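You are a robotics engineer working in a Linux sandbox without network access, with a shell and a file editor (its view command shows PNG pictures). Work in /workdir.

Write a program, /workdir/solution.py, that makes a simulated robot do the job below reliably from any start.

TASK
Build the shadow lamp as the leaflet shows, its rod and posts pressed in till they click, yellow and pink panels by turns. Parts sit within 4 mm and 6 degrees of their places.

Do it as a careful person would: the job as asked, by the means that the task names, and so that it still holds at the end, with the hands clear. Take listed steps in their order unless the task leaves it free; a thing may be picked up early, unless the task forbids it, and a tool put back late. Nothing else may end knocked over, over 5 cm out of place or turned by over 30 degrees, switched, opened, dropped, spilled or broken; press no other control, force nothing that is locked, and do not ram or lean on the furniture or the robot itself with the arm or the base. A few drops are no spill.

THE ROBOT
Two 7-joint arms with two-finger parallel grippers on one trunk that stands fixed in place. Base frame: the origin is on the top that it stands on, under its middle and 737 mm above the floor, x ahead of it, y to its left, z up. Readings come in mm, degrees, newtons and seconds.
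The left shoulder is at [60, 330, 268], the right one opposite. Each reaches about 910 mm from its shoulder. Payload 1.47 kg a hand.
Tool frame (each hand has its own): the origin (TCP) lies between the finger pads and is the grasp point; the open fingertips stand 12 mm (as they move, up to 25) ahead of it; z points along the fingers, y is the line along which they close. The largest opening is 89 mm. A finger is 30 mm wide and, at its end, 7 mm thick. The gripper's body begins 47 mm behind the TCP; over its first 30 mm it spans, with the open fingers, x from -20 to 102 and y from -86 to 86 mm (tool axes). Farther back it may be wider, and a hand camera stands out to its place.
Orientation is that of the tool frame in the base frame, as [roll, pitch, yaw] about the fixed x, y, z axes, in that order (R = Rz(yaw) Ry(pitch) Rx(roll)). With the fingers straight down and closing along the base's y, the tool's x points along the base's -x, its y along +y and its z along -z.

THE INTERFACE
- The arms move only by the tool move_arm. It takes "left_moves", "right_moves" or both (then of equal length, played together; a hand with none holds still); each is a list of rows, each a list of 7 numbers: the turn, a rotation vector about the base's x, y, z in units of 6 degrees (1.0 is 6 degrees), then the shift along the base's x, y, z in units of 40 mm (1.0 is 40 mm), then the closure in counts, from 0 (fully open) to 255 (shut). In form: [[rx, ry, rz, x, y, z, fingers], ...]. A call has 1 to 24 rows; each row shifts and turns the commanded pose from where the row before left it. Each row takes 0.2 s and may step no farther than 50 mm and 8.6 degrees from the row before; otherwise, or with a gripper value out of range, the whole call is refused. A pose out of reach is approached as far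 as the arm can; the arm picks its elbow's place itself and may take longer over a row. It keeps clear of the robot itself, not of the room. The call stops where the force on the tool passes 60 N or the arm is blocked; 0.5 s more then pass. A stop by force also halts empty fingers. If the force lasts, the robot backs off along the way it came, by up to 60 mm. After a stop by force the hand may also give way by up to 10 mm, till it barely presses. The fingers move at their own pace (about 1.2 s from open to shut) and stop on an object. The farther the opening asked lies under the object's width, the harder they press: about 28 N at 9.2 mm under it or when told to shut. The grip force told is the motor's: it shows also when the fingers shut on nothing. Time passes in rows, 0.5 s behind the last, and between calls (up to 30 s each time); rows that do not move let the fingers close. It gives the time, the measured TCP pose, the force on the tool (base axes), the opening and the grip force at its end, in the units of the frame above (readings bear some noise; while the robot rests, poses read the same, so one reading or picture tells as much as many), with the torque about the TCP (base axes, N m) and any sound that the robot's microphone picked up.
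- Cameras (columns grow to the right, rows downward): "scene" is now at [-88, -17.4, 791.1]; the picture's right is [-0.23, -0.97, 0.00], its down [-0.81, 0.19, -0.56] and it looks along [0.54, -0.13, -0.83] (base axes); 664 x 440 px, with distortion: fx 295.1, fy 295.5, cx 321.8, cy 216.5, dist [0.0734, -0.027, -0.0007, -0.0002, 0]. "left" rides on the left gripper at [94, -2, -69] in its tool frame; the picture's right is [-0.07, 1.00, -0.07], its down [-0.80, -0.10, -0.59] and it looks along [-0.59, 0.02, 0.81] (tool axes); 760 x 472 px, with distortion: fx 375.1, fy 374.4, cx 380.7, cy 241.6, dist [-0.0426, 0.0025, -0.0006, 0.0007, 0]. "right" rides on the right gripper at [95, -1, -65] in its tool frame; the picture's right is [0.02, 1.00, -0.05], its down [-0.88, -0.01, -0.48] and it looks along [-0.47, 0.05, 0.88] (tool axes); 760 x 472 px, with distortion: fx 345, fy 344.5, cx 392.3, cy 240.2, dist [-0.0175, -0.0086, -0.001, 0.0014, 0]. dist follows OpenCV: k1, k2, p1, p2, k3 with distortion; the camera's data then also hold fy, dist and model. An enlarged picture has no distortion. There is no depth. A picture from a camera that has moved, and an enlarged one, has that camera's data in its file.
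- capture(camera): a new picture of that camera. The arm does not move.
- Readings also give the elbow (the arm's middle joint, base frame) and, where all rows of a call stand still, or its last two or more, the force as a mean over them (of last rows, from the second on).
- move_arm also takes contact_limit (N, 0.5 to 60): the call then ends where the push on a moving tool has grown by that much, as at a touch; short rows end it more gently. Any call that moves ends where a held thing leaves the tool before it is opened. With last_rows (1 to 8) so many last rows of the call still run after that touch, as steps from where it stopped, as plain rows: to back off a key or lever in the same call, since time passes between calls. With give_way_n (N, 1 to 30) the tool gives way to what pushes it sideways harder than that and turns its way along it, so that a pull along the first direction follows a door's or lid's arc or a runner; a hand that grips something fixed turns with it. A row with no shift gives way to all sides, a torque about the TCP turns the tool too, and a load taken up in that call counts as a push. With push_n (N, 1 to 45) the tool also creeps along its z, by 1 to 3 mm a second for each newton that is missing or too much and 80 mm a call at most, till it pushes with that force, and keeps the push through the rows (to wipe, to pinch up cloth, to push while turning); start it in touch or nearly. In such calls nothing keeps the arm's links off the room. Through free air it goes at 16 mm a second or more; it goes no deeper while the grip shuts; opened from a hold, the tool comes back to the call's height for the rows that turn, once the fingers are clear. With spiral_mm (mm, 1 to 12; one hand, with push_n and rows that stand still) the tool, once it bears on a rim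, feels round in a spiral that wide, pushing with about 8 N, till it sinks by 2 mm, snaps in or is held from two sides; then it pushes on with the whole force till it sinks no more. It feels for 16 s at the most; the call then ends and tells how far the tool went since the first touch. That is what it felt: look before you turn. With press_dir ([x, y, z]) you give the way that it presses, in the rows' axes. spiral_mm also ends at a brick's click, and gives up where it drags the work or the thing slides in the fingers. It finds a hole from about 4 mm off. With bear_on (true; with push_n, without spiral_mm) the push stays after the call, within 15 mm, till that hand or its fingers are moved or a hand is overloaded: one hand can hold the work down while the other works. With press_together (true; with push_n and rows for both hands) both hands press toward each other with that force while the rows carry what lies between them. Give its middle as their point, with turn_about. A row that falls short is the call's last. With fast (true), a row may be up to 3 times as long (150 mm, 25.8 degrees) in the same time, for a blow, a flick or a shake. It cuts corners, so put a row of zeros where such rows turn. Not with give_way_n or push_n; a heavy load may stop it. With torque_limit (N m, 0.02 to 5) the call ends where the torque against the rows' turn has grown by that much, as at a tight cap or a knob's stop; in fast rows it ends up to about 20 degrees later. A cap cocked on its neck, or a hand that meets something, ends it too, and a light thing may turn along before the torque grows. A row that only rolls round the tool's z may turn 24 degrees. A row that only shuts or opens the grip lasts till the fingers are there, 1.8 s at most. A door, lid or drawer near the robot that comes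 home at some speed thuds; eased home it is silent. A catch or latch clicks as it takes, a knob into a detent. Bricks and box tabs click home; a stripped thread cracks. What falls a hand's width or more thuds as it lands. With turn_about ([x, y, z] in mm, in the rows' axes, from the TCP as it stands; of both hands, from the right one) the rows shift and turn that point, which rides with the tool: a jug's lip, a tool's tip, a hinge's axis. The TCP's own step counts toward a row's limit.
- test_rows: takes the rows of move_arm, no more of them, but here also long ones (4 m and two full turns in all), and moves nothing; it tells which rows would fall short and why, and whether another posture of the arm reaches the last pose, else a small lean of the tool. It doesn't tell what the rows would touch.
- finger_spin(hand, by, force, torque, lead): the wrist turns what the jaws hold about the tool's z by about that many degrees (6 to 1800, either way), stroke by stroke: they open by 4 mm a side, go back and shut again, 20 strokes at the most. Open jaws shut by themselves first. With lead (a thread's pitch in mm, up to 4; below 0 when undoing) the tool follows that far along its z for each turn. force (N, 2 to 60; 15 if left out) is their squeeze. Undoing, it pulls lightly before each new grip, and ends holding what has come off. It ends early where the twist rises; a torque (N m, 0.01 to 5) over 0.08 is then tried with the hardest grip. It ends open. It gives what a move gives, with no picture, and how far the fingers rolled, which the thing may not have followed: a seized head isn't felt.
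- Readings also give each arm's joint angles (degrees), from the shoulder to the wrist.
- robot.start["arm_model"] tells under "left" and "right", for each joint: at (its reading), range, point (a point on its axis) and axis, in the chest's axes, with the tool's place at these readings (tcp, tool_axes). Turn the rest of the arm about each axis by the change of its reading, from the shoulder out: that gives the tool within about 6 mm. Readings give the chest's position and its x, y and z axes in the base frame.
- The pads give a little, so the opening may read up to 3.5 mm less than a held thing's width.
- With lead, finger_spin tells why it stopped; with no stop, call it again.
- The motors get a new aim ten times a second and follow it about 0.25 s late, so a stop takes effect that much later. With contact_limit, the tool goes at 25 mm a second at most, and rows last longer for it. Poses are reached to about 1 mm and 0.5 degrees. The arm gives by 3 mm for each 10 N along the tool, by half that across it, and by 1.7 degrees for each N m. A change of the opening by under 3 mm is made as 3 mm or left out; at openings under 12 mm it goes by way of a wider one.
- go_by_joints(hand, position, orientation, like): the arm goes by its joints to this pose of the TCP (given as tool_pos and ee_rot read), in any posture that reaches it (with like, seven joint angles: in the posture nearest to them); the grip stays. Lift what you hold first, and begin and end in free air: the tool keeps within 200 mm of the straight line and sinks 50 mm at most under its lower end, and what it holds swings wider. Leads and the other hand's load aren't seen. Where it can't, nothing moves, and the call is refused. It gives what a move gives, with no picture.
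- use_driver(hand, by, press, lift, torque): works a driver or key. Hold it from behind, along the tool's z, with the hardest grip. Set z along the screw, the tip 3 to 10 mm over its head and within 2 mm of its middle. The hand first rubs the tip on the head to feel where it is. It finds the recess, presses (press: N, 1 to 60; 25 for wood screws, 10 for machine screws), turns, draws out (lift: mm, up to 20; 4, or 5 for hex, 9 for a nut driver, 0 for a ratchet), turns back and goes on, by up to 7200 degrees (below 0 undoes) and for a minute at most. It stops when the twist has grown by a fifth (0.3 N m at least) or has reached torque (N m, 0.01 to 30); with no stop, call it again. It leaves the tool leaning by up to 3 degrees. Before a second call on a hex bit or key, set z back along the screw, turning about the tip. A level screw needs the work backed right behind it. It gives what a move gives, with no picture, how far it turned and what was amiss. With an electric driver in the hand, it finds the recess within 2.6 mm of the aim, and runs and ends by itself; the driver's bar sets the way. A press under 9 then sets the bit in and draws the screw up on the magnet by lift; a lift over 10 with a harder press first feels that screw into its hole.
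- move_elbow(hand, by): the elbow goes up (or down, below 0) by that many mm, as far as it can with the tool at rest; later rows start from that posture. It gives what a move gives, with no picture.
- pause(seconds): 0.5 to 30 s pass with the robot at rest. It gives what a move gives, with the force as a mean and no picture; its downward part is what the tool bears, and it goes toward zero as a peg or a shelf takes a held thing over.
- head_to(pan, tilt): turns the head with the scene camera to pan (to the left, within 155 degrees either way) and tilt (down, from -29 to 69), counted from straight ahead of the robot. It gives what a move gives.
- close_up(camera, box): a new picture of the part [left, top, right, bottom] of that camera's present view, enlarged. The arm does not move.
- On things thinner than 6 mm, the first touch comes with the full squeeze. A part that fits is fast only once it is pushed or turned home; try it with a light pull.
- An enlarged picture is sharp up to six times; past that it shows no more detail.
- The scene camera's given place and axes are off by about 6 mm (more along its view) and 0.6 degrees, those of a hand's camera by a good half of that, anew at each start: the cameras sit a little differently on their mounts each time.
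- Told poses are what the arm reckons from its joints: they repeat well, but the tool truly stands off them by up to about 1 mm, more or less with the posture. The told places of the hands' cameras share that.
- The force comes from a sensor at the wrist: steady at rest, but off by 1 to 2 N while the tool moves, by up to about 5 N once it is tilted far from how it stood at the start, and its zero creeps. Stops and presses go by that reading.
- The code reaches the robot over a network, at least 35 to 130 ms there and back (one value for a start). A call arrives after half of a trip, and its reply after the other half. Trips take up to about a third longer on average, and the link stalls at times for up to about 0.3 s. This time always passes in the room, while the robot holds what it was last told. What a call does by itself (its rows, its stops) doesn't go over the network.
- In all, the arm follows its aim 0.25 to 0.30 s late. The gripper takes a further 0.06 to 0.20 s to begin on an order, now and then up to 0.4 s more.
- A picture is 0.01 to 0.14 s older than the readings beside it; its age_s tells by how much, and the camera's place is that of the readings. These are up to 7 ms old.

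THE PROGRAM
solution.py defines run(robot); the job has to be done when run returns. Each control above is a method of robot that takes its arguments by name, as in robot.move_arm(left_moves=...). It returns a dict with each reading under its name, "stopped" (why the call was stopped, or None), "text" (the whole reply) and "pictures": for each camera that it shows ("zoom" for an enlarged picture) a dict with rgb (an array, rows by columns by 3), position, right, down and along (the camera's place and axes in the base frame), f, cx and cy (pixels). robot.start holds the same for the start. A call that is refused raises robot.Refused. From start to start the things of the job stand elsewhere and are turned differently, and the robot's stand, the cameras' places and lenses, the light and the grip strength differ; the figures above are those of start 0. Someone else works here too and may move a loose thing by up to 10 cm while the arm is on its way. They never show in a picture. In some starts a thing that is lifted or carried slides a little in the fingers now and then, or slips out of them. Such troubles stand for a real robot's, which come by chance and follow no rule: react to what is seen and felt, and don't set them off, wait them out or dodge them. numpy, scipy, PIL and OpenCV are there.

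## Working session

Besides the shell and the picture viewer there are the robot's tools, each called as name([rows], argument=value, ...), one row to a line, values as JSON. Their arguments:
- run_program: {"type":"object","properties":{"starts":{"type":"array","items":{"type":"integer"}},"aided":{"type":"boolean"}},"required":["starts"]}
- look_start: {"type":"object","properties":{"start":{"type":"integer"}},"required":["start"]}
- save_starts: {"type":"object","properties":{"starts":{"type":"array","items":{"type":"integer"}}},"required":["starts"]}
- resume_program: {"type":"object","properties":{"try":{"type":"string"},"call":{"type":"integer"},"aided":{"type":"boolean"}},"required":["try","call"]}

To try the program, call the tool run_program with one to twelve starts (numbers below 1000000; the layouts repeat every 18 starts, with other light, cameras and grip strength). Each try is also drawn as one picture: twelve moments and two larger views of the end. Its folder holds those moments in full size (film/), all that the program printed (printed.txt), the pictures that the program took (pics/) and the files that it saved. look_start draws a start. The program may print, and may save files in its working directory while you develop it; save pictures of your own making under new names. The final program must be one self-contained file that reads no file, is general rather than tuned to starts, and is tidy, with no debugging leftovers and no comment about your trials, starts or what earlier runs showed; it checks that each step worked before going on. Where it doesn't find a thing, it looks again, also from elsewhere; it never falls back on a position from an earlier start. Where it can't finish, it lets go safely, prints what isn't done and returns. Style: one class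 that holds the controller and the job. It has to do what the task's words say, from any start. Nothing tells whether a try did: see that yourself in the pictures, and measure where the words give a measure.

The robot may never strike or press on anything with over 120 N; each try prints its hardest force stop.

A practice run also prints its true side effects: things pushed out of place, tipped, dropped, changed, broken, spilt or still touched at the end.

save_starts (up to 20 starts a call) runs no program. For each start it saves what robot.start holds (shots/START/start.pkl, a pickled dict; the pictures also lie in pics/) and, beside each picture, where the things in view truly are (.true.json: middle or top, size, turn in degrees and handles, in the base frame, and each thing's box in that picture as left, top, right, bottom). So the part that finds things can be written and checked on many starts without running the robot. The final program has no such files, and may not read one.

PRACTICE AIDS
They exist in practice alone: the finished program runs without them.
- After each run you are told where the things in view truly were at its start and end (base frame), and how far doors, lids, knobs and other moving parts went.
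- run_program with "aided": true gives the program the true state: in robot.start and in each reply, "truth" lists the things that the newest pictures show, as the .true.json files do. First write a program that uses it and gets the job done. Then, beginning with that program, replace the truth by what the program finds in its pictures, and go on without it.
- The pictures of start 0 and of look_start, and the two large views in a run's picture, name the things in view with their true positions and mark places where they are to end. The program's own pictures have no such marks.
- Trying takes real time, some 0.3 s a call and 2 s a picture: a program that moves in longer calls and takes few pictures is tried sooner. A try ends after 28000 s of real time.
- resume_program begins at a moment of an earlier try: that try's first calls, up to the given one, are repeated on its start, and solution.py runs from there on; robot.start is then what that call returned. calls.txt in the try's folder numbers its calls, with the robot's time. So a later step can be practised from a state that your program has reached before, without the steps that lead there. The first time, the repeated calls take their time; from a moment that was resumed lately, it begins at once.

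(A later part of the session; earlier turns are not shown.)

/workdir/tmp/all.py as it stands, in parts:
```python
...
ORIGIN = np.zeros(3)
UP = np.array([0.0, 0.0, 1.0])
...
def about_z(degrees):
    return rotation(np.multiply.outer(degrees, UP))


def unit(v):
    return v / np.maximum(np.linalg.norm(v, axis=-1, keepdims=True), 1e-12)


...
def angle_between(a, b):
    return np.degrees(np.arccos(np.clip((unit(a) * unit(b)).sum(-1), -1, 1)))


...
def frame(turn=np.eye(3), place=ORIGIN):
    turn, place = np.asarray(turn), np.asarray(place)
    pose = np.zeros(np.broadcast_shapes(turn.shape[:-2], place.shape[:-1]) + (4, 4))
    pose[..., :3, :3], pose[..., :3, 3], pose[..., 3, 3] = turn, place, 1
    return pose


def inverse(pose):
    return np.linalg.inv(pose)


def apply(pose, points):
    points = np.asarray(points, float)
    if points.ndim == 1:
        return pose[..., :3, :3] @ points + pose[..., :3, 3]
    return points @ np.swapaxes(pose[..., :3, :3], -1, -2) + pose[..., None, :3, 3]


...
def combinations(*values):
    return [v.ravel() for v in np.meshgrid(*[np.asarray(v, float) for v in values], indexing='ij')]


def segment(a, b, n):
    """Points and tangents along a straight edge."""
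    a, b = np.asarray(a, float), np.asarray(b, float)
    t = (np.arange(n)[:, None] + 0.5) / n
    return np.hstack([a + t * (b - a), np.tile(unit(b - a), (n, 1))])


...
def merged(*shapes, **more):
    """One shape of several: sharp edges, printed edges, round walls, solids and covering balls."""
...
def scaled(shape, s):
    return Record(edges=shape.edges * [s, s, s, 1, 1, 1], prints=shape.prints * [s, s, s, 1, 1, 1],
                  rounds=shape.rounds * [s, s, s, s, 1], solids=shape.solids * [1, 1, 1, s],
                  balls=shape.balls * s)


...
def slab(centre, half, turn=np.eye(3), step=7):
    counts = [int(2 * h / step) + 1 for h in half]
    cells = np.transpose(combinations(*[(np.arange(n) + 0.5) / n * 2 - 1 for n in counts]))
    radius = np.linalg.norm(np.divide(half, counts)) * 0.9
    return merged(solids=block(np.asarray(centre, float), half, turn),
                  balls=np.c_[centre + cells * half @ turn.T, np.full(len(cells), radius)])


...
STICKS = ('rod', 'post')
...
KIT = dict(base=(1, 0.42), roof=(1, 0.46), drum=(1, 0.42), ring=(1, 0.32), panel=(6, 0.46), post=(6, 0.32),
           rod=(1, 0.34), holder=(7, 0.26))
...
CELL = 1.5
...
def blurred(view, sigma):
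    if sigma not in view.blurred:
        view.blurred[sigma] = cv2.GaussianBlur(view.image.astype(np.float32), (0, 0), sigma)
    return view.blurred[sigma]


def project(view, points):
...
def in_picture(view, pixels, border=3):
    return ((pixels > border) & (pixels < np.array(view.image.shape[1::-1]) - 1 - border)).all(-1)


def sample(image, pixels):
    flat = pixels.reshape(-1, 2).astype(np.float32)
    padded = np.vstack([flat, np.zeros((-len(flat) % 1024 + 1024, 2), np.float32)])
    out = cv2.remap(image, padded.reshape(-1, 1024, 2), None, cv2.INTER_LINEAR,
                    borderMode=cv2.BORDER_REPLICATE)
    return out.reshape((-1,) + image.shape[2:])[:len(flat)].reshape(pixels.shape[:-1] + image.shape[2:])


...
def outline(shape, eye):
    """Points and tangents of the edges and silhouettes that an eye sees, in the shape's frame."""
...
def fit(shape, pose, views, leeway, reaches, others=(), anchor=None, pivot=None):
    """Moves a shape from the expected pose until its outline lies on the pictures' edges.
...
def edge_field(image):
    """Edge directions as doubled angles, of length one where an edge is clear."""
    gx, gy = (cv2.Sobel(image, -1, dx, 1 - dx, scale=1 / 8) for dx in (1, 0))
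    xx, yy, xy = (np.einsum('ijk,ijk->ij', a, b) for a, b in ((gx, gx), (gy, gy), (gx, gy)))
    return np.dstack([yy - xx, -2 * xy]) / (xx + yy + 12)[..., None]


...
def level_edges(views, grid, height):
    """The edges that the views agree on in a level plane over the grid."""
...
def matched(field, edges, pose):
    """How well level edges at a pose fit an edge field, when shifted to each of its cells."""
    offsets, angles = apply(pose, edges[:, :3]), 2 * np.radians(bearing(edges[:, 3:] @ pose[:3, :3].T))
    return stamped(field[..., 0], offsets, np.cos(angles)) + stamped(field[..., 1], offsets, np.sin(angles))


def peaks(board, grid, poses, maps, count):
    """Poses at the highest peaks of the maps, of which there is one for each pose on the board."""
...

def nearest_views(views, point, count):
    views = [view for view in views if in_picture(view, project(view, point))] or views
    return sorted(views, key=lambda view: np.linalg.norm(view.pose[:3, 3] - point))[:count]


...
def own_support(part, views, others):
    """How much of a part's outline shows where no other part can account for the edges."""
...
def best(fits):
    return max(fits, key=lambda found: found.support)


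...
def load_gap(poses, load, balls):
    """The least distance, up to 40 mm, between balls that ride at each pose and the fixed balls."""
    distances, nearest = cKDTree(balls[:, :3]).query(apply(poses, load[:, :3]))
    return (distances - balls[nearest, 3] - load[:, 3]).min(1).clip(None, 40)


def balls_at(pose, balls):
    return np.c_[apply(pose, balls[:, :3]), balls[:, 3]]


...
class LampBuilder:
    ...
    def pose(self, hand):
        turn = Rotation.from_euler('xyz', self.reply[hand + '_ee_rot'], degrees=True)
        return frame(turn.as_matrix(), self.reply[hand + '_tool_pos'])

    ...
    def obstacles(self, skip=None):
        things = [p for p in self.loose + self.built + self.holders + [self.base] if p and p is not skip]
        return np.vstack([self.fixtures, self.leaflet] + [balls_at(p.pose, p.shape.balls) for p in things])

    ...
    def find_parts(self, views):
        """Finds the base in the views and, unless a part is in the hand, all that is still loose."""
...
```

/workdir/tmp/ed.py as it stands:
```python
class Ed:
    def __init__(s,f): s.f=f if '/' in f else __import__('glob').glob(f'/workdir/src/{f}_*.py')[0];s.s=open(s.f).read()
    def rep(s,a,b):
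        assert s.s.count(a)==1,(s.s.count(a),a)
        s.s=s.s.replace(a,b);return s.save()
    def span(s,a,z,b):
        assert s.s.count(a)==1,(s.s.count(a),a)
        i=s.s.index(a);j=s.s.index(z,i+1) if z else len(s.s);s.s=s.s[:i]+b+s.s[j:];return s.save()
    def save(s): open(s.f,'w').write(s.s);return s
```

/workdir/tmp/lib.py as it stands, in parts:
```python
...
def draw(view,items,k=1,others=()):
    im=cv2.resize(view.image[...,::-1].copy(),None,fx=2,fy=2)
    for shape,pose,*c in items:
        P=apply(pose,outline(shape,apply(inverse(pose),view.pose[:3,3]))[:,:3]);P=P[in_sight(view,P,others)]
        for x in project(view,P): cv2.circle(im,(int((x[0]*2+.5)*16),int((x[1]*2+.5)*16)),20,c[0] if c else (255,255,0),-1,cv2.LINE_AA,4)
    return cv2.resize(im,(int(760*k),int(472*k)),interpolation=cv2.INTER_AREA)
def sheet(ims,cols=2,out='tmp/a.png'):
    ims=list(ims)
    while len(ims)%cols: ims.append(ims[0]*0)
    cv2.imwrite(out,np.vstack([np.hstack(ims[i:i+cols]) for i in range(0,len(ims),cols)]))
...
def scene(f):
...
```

View /workdir/tmp/a.png

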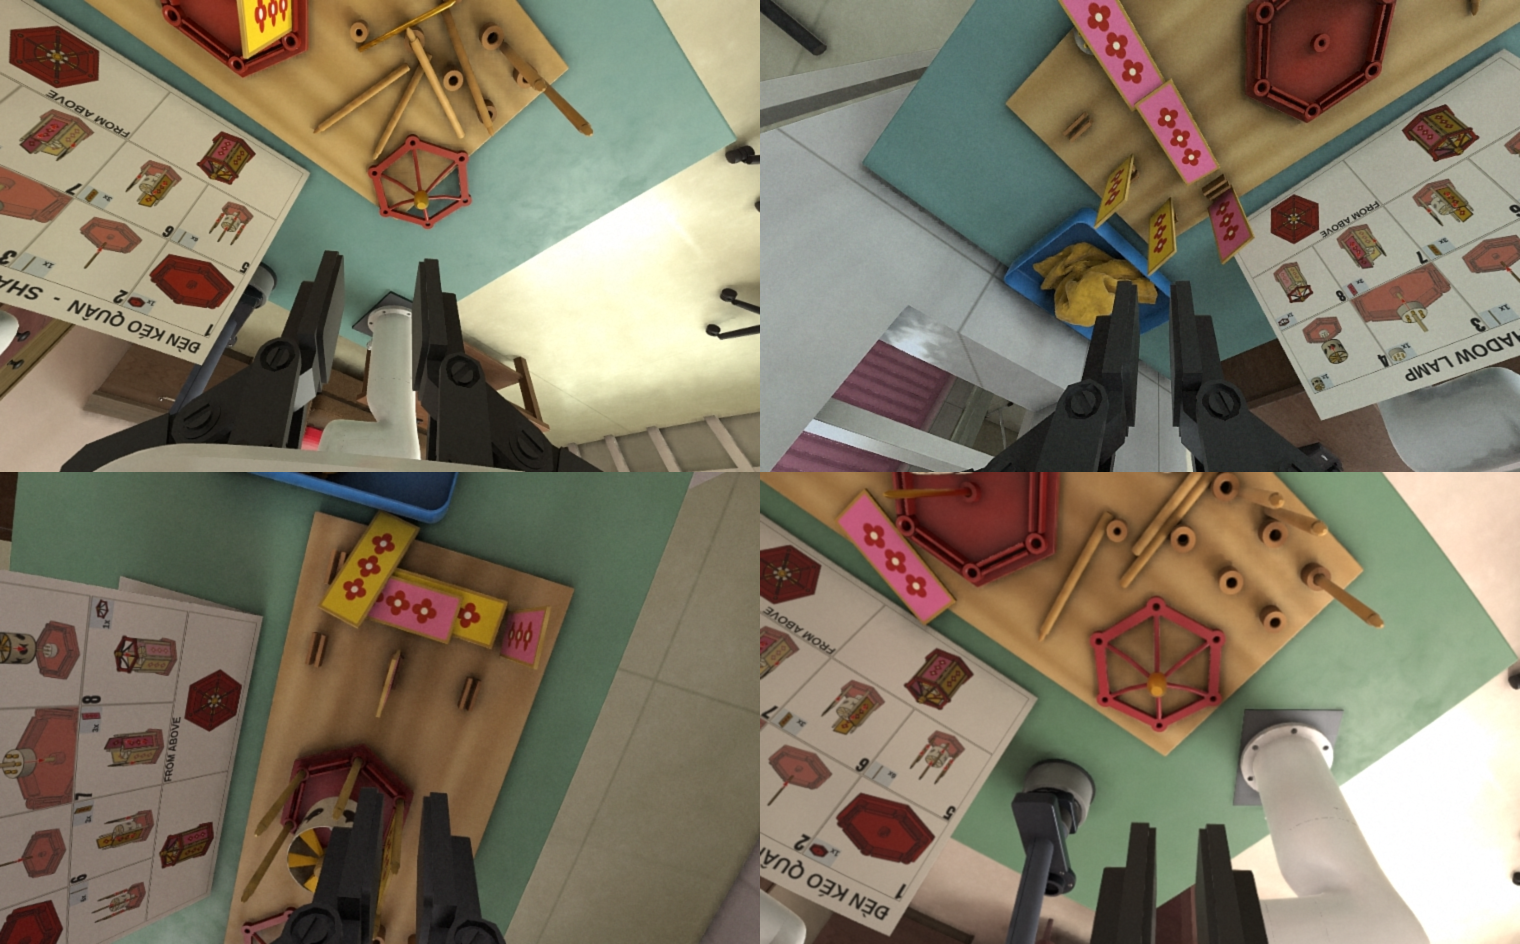

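```bash
cd /workdir && python - <<'E'
exec(open('tmp/ed.py').read())
e=Ed('c')
e.rep("def nearest_views(",'''def edge_rays(view):
    """The sight rays to both ends of each long straight edge in a picture."""
    detector = cv2.createLineSegmentDetector(cv2.LSD_REFINE_STD, 0.8, 0.8, 1.2)
    found = [detector.detect(np.ascontiguousarray(view.image[..., c]))[0] for c in range(3)]
    ends = np.vstack([f.reshape(-1, 2, 2) for f in found if f is not None] + [30 * np.eye(2)[None]])
    ends = ends[np.linalg.norm(ends[:, 1] - ends[:, 0], axis=1) > 28]
    ends = ends[distinct(ends.reshape(-1, 4), 5, 400)]
    flat = cv2.undistortPoints((ends.reshape(-1, 1, 2) - view.centre) / view.focal, np.eye(3), np.array(view.dist))
    return unit(np.c_[flat[:, 0], np.ones(len(flat))] @ view.pose[:3, :3].T).reshape(-1, 2, 3)


def distinct(rows, radius, count):
    """The indices of the first rows that lie no nearer than the radius to an earlier one of them."""
    left, kept = np.arange(len(rows)), []
    while len(left) and len(kept) < count:
        kept.append(left[0])
        left = left[np.linalg.norm(rows[left] - rows[left[0]], axis=1) > radius]
    return kept


def agreement(views, points, tangents):
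    """How well the views' edges run along each row of points."""
    total, count = 0.0, 1.0
    for view in views:
        if 'edges' not in view.blurred:
            view.blurred['edges'] = edge_field(blurred(view, 0.8))
        pixels = project(view, points)
        dx, dy = np.moveaxis(unit(project(view, points + tangents) - pixels), -1, 0)
        field, seen = sample(view.blurred['edges'], pixels), in_picture(view, pixels)
        total = total + (seen * (field[..., 0] * (dx * dx - dy * dy) + field[..., 1] * 2 * dx * dy)).mean(-1)
        count = count + seen.mean(-1)
    return total / count


def straight_edges(views, board, known):
    """Both ends of the straight edges over the table that the views agree on and no known ball covers."""
    rays, lines = [edge_rays(view) for view in views], []
    for (first, a), (second, b) in itertools.permutations(zip(views, rays), 2):
        eye, other = first.pose[:3, 3], second.pose[:3, 3]
        normals = unit(np.cross(b[:, 0], b[:, 1]))
        slant = np.einsum('iek,jk->ije', a, normals)
        depth = (normals @ (other - eye))[:, None] / np.copysign(np.abs(slant) + 1e-9, slant)
        i, j = np.nonzero(((np.abs(slant) > 0.2) & (depth > 150) & (depth < 560)).all(2))
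        ends = eye + depth[i, j, :, None] * a[i]
        chord = b[j, 1] - b[j, 0]
        along = np.einsum('iek,ik->ie', unit(ends - other) - b[j, :1], chord) / (chord ** 2).sum(1)[:, None]
        lines.append(ends[np.diff(along.clip(0, 1))[:, 0] > 0.6 * np.maximum(1, np.diff(along)[:, 0])])
    lines = np.vstack(lines)
    on_board, length = apply(inverse(board), lines), np.linalg.norm(lines[:, 1] - lines[:, 0], axis=1)
    lines = lines[(np.abs(on_board - UP * 80) < [520, 340, 97]).all((1, 2)) & (length > 35) & (length < 165)]
    points = lines[:, :1] + np.linspace(0.05, 0.95, 12)[:, None] * np.diff(lines, axis=1)
    distances, nearest = cKDTree(known[:, :3]).query(points)
    new = (distances < known[nearest, 3] + 3).mean(1) < 0.6
    lines, points = lines[new], points[new]
    lines = lines[np.argsort(-agreement(views, points, unit(np.diff(lines, axis=1))))]
    return lines[distinct(np.sort(lines, axis=1).reshape(-1, 6), 8, 200)]


def fallen_guesses(kind, shape, lines, views):
    """Likely poses of a part of this kind whose side is one of the straight edges."""
    rows = outline(shape, np.array([0, 400, 60.0]))
    rows = rows[::1 + len(rows) // 90]
    radius = shape.edges[:, 0].max()
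    length = shape.edges[shape.edges[:, 0] > 0.95 * radius, 2].max() if kind != 'rod' else shape.edges[:, 2].max()
    poses, scores = [], []
    for a, b in lines:
        near = nearest_views(views, (a + b) / 2, 5)
        spare = max(0, length - np.linalg.norm(b - a))
        slides = np.arange(-2, spare + 5, 3) if kind in STICKS else (0, spare)
        rolls, sides = (range(-80, 81, 10), (-1, 1)) if kind == 'panel' else ((0,), (-1, 1))
        roll, side, slide = combinations(rolls, sides, slides)
        tries = []
        for foot, head in [(a, b), (b, a)][:1 if kind == 'panel' else 2]:
            z = unit(head - foot)
            x = unit(np.cross(np.mean([view.pose[:3, 3] for view in near], axis=0) - foot, z))
            tries.append(frame(np.c_[x, np.cross(z, x), z] @ about_z(roll), foot)
                         @ frame(place=np.c_[side * radius, 0 * side, -slide]))
        tries = np.vstack(tries)
        score = agreement(near, apply(tries, rows[:, :3]), rows[:, 3:] @ np.swapaxes(tries[:, :3, :3], 1, 2))
        poses.append(tries[score.argmax()])
        scores.append(score.max())
    poses = np.reshape(poses, (-1, 4, 4))[np.argsort(scores)[::-1]]
    return list(poses[distinct(apply(poses, [ORIGIN, UP * length]).reshape(-1, 6), 9, 30)])


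def nearest_views(''')
E
cat > tmp/t10.py <<'E'
exec(open('/workdir/tmp/lib.py').read())
for f in sys.argv[1:]:
    b,V,T=scene(glob.glob('runs/*'+f+'*.pkl')[0]);t=time.time();b.find_parts(V);t1=time.time()
    lines=straight_edges(V,b.board,b.obstacles());print(f,len(lines),f'{t1-t:.0f}s {time.time()-t1:.0f}s')
    for kind in ('drum','panel','post','rod'):
        miss=KIT[kind][0]-sum(p.kind==kind for p in b.loose+b.built)
        if not miss: continue
        t=time.time();sh=b.shapes[kind];G=fallen_guesses(kind,sh,lines,V);t1=time.time();mid=UP*sh.edges[:,2].max()/2
        P=[Record(kind=kind,shape=sh,i=i,pose=fit(sh,g,nearest_views(V,apply(g,mid),8),[3,3,6,3,3,4],[3,2,1.2,0.6],b.loose+b.built,anchor=g@frame(place=mid)).pose) for i,g in enumerate(G)]
        out=[]
        for k in range(miss+2):
            P=[p for p in P if all(load_gap(p.pose[None],p.shape.balls,balls_at(o.pose,o.shape.balls))[0]>-(3 if kind in STICKS else 6.5) for o in b.loose+b.built)]
            if not P: break
            for p in P: p.support=own_support(p,V,b.loose+b.built)
            p=best(P);c=apply(p.pose,mid);d=min([np.linalg.norm(c-t['centre']) for t in T if kind in t['name']]+[999])
            out.append(f'#{p.i} {p.support:.2f} d{d:.0f} t{angle_between(p.pose[:3,2],UP):.0f}'+(f'@{c.round()}' if d>5 and k<miss else ''))
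            if k<miss and p.support>.3: b.loose.append(p)
            else: P.remove(p) if 0 else None;P=[q for q in P if q is not p]
        print(' ',kind,miss,f'{t1-t:.0f}+{time.time()-t1:.0f}s',' | '.join(out))
E
python tmp/t10.py start11/survey188 start2/survey488 start8/survey306 start9/survey303 start5/survey195
```

```text
start11/survey188 200 11s 3s
  panel 3 1+3s #3 0.75 d1 t93 | #1 0.78 d1 t88 | #4 0.69 d0 t0 | #21 0.38 d214 t91 | #22 0.37 d203 t91
  post 4 1+3s #0 0.57 d1 t90 | #1 0.54 d1 t79 | #6 0.57 d2 t90 | #20 0.53 d322 t89@[328. 291.   6.] | #9 0.48 d214 t29 | #27 0.47 d328 t90
  rod 1 1+2s #24 0.58 d2 t103 | #28 0.41 d110 t90 | #10 0.35 d122 t88
start2/survey488 200 6s 3s
  panel 3 1+3s #0 0.69 d999 t72@[806. -60.  24.] | #29 0.42 d999 t94@[363.  47. -25.] | #15 0.41 d999 t82@[ 787. -150.   31.] | #9 0.35 d999 t86 | #3 0.33 d999 t97
start8/survey306 200 11s 4s
  drum 1 0+3s #13 0.35 d365 t97@[261. 213.  12.] | #28 0.34 d496 t96 | #3 0.34 d527 t87
  panel 2 1+3s #0 0.69 d2 t90 | #8 0.35 d149 t88@[731. 372.  26.] | #15 0.34 d270 t95 | #9 0.34 d259 t83
  post 1 1+2s #0 0.59 d0 t99 | #10 0.51 d458 t30 | #2 0.50 d276 t150
  rod 1 1+2s #10 0.59 d267 t89@[370. 272.   5.] | #19 0.55 d3 t81 | #0 0.53 d2 t83
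start9/survey303 200 11s 4s
  drum 1 0+2s #0 0.34 d365 t90@[172. 210. 197.] | #11 0.32 d350 t94 | #14 0.31 d311 t91
  panel 2 1+3s #1 0.70 d2 t90 | #14 0.38 d149 t90@[707. 355.  22.] | #26 0.35 d74 t89 | #3 0.32 d194 t90
  post 3 1+3s #0 0.52 d238 t29@[117.  48. 102.] | #6 0.51 d2 t90 | #3 0.49 d2 t90 | #20 0.46 d304 t91 | #22 0.46 d169 t90
  rod 1 1+2s #14 0.56 d265 t89@[386. 283.   5.] | #20 0.54 d198 t92 | #3 0.53 d201 t92
start5/survey195 200 12s 3s
  panel 2 1+3s #0 0.72 d2 t76 | #14 0.46 d187 t90@[306. 231.  -2.] | #13 0.37 d81 t90 | #11 0.37 d402 t93
  post 2 1+3s #20 0.54 d434 t30@[276. 308.  70.] | #3 0.50 d244 t89@[289.   1.   5.] | #16 0.49 d5 t88 | #2 0.48 d5 t88
  rod 1 1+2s #21 0.47 d252 t31@[230. 205. 135.] | #23 0.45 d213 t30 | #11 0.45 d367 t90
```

```bash
cd /workdir && python - <<'E'
exec(open('tmp/ed.py').read())
e=Ed('c')
e.rep("""    return lines[distinct(np.sort(lines, axis=1).reshape(-1, 6), 8, 200)]
""","""    lines = lines[distinct(np.sort(lines, axis=1).reshape(-1, 6), 8, 900)]
    way = unit(np.diff(lines, axis=1))[:, None]
    points = lines.mean(1)[:, None, None] + np.linspace(-200, 200, 80).reshape(20, 4, 1) * way
    goes_on = agreement(views, points, way)
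    goes_on = goes_on > 0.45 * goes_on[:, 9:11].mean(1, keepdims=True)
    length = 20 * (goes_on[:, 10:].cumprod(1) + goes_on[:, 9::-1].cumprod(1)).sum(1)
    return lines[length < 200][:300]
""")
e=Ed('tmp/t10.py')
e.rep("straight_edges(V,b.board,b.obstacles());","straight_edges(V,b.board,np.vstack([b.obstacles(),b.leaflet[b.leaflet[:,2]>50]+[0,0,0,30]]));")
e.s+='''    ims=[]
    for v in (V[0],V[4],V[9]):
        im=draw(v,[(p.shape,p.pose) for p in b.loose if p.pose[2,2]<.9])
        for k,l in enumerate(project(v,lines)): cv2.line(im,*[tuple(int(c) for c in q) for q in l.clip(-3000,3000)],(0,255,0) if k<100 else (255,0,0),1)
        IM.append(cv2.resize(im,None,fx=.7,fy=.7,interpolation=cv2.INTER_AREA))
sheet(IM,3)
''';e.rep("for f in sys.argv","IM=[]\nfor f in sys.argv")
e=Ed('c')
e.rep("""    distances, nearest = cKDTree(known[:, :3]).query(points)
    new = (distances < known[nearest, 3] + 3).mean(1) < 0.6
""","""    distances, nearest = cKDTree(known[:, :3]).query(points, 2)
    new = (distances < known[nearest, 3] + 3).any(2).mean(1) < 0.6
""")
E
python tmp/t10.py start11/survey188 start2/survey488 start8/survey306 start9/survey303
```

```text
start11/survey188 300 11s 3s
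  panel 3 1+3s #2 0.75 d1 t93 | #0 0.78 d1 t88 | #4 0.69 d0 t0 | #10 0.35 d154 t89 | #13 0.35 d161 t88
  post 4 1+3s #0 0.57 d1 t90 | #1 0.54 d1 t79 | #11 0.57 d2 t90 | #19 0.52 d322 t91@[329. 290.   7.] | #5 0.39 d8 t89 | #12 0.39 d18 t91
  rod 1 1+2s #29 0.58 d2 t103 | #24 0.40 d117 t91 | #26 0.40 d87 t89
start2/survey488 300 6s 3s
  panel 3 1+3s #2 0.69 d999 t108@[806. -61.  24.] | #14 0.64 d999 t81@[ 778. -104.   26.] | #8 0.44 d999 t91@[364.  45. -13.] | #17 0.30 d999 t57 | #4 0.30 d999 t103
start8/survey306 300 11s 4s
  drum 1 0+3s #12 0.28 d173 t97@[435.  26.   1.] | #22 0.27 d177 t90 | #8 0.27 d178 t91
  panel 2 1+3s #0 0.69 d2 t90 | #3 0.62 d2 t90 | #28 0.34 d271 t95 | #15 0.34 d270 t95
  post 1 1+3s #4 0.59 d1 t99 | #6 0.48 d277 t91 | #2 0.47 d318 t91
  rod 1 1+2s #18 0.55 d3 t81 | #10 0.51 d187 t89 | #20 0.45 d365 t91
start9/survey303 300 11s 4s
  drum 1 0+3s #15 0.25 d324 t96@[ 180. -113.    3.] | #23 0.25 d335 t89 | #20 0.24 d193 t82
  panel 2 1+3s #2 0.70 d2 t90 | #5 0.52 d2 t90 | #10 0.32 d194 t90 | #4 0.32 d198 t92
  post 3 1+3s #18 0.52 d3 t90 | #27 0.49 d2 t90 | #8 0.45 d3 t89 | #28 0.45 d229 t90 | #29 0.37 d586 t90
  rod 1 1+2s #3 0.53 d201 t92@[236. 105.   6.] | #17 0.42 d436 t88 | #5 0.42 d458 t89
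```

View /workdir/tmp/a.png

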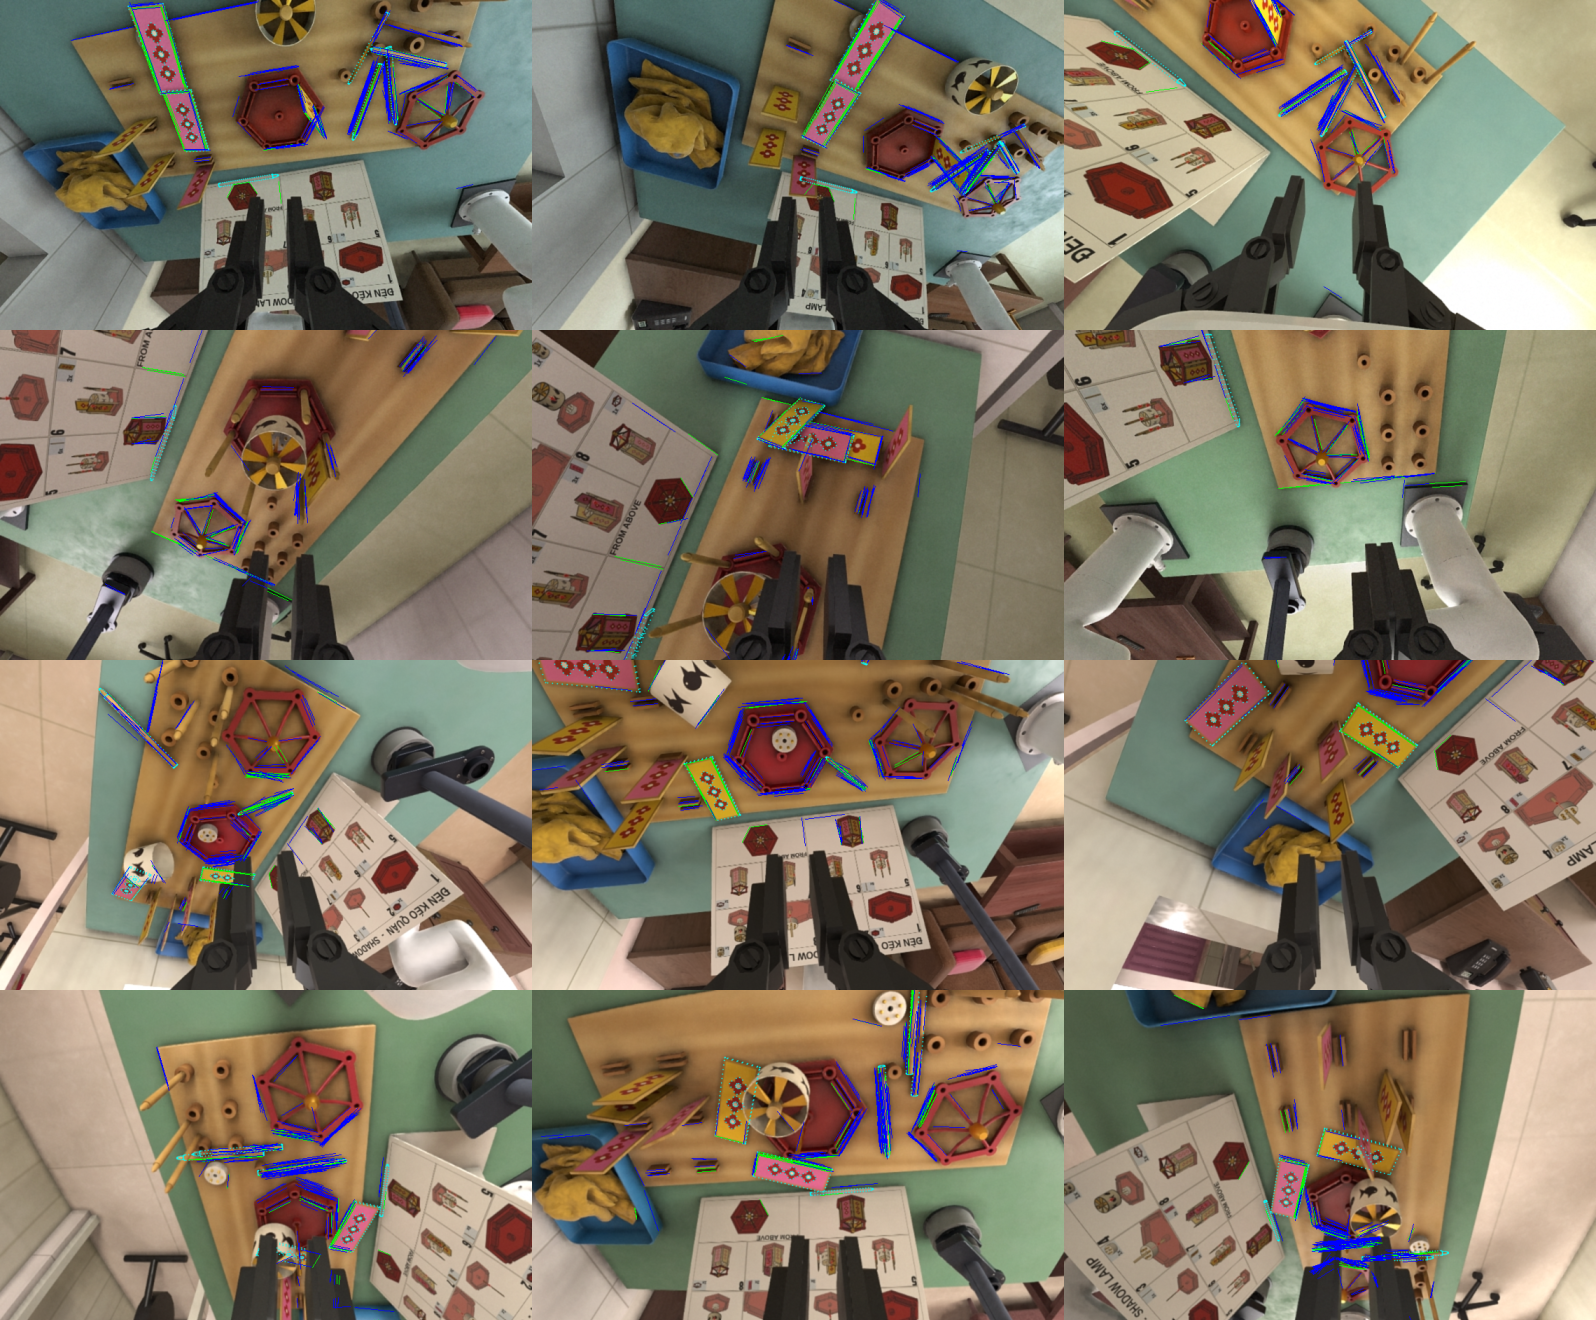

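```bash
cd /workdir && cat > tmp/t11.py <<'E'
exec(open('/workdir/tmp/lib.py').read())
def stand(L=18,a=2.2,w=7,h=20):
    E=[segment([-L,s*y,h],[L,s*y,h],8) for y in (a,w) for s in(-1,1)]+[segment([x,s*a,h],[x,s*w,h],3) for x in(-L,L) for s in(-1,1)]+[segment([x,y,2],[x,y,h],3) for x in(-L,L) for y in(-w,w)]
    return merged(slab([0,0,h/2],[L,w,h/2]),edges=np.vstack(E))
b,V,T=scene(glob.glob('runs/014_start3/survey7*.pkl')[0])
x, y = np.meshgrid(np.arange(-430, 430, CELL), np.arange(-240, 240, CELL));grid = apply(b.board, np.dstack([x, y, 0 * x]))
sh=stand();F=level_edges(V,grid,20);poses=frame(about_z(np.arange(0,180,4)));E=sh.edges[sh.edges[:,2]>19]
G=peaks(b.board,grid,poses,[matched(F,E,p) for p in poses],200);G=[g for g in G if g[0,3]>640 and abs(apply(inverse(b.board),g[:3,3])[1])<140];G=[G[i] for i in distinct(np.array(G)[:,:3,3],25,6)]
print(np.array(G)[:,:3,3])
def sc(**k):
    R=[fit(scaled(stand(**k),b.size),g,nearest_views(V,g[:3,3],6),[.01,.01,3,2,2,.01],[2,1.2,.6]) for g in G[:5]];return np.mean([r.support for r in R])
P=dict(L=18,a=2.2,w=7,h=20)
for it in range(2):
  for k,vs in dict(h=range(14,29,2),w=np.arange(5,9.1,.5),L=range(14,23),a=(1.5,2,2.5,3,3.5)).items():
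    r=[sc(**{**P,k:v}) for v in vs];P[k]=list(vs)[int(np.argmax(r))];print(k,P[k],np.round(r,2))
E
python tmp/t11.py
```

```text
[[ 795.48 -176.09    8.57]
 [ 790.89 -264.49    8.57]
 [ 696.45 -261.19    8.57]
 [ 800.54  -74.21    8.57]
 [ 705.89  -76.91    8.57]
 [ 701.04 -172.8     8.57]]
h 16 [0.5  0.5  0.48 0.48 0.48 0.47 0.46 0.43]
w 9.0 [0.49 0.49 0.49 0.48 0.5  0.51 0.52 0.51 0.53]
L 19 [0.52 0.51 0.5  0.5  0.53 0.53 0.52 0.5  0.49]
a 3 [0.48 0.52 0.54 0.55 0.53]
h 16 [0.55 0.55 0.55 0.51 0.48 0.48 0.47 0.45]
w 9.0 [0.51 0.5  0.49 0.5  0.53 0.52 0.53 0.53 0.55]
L 19 [0.53 0.53 0.53 0.53 0.54 0.55 0.54 0.5  0.49]
a 3 [0.48 0.52 0.54 0.55 0.53]
```

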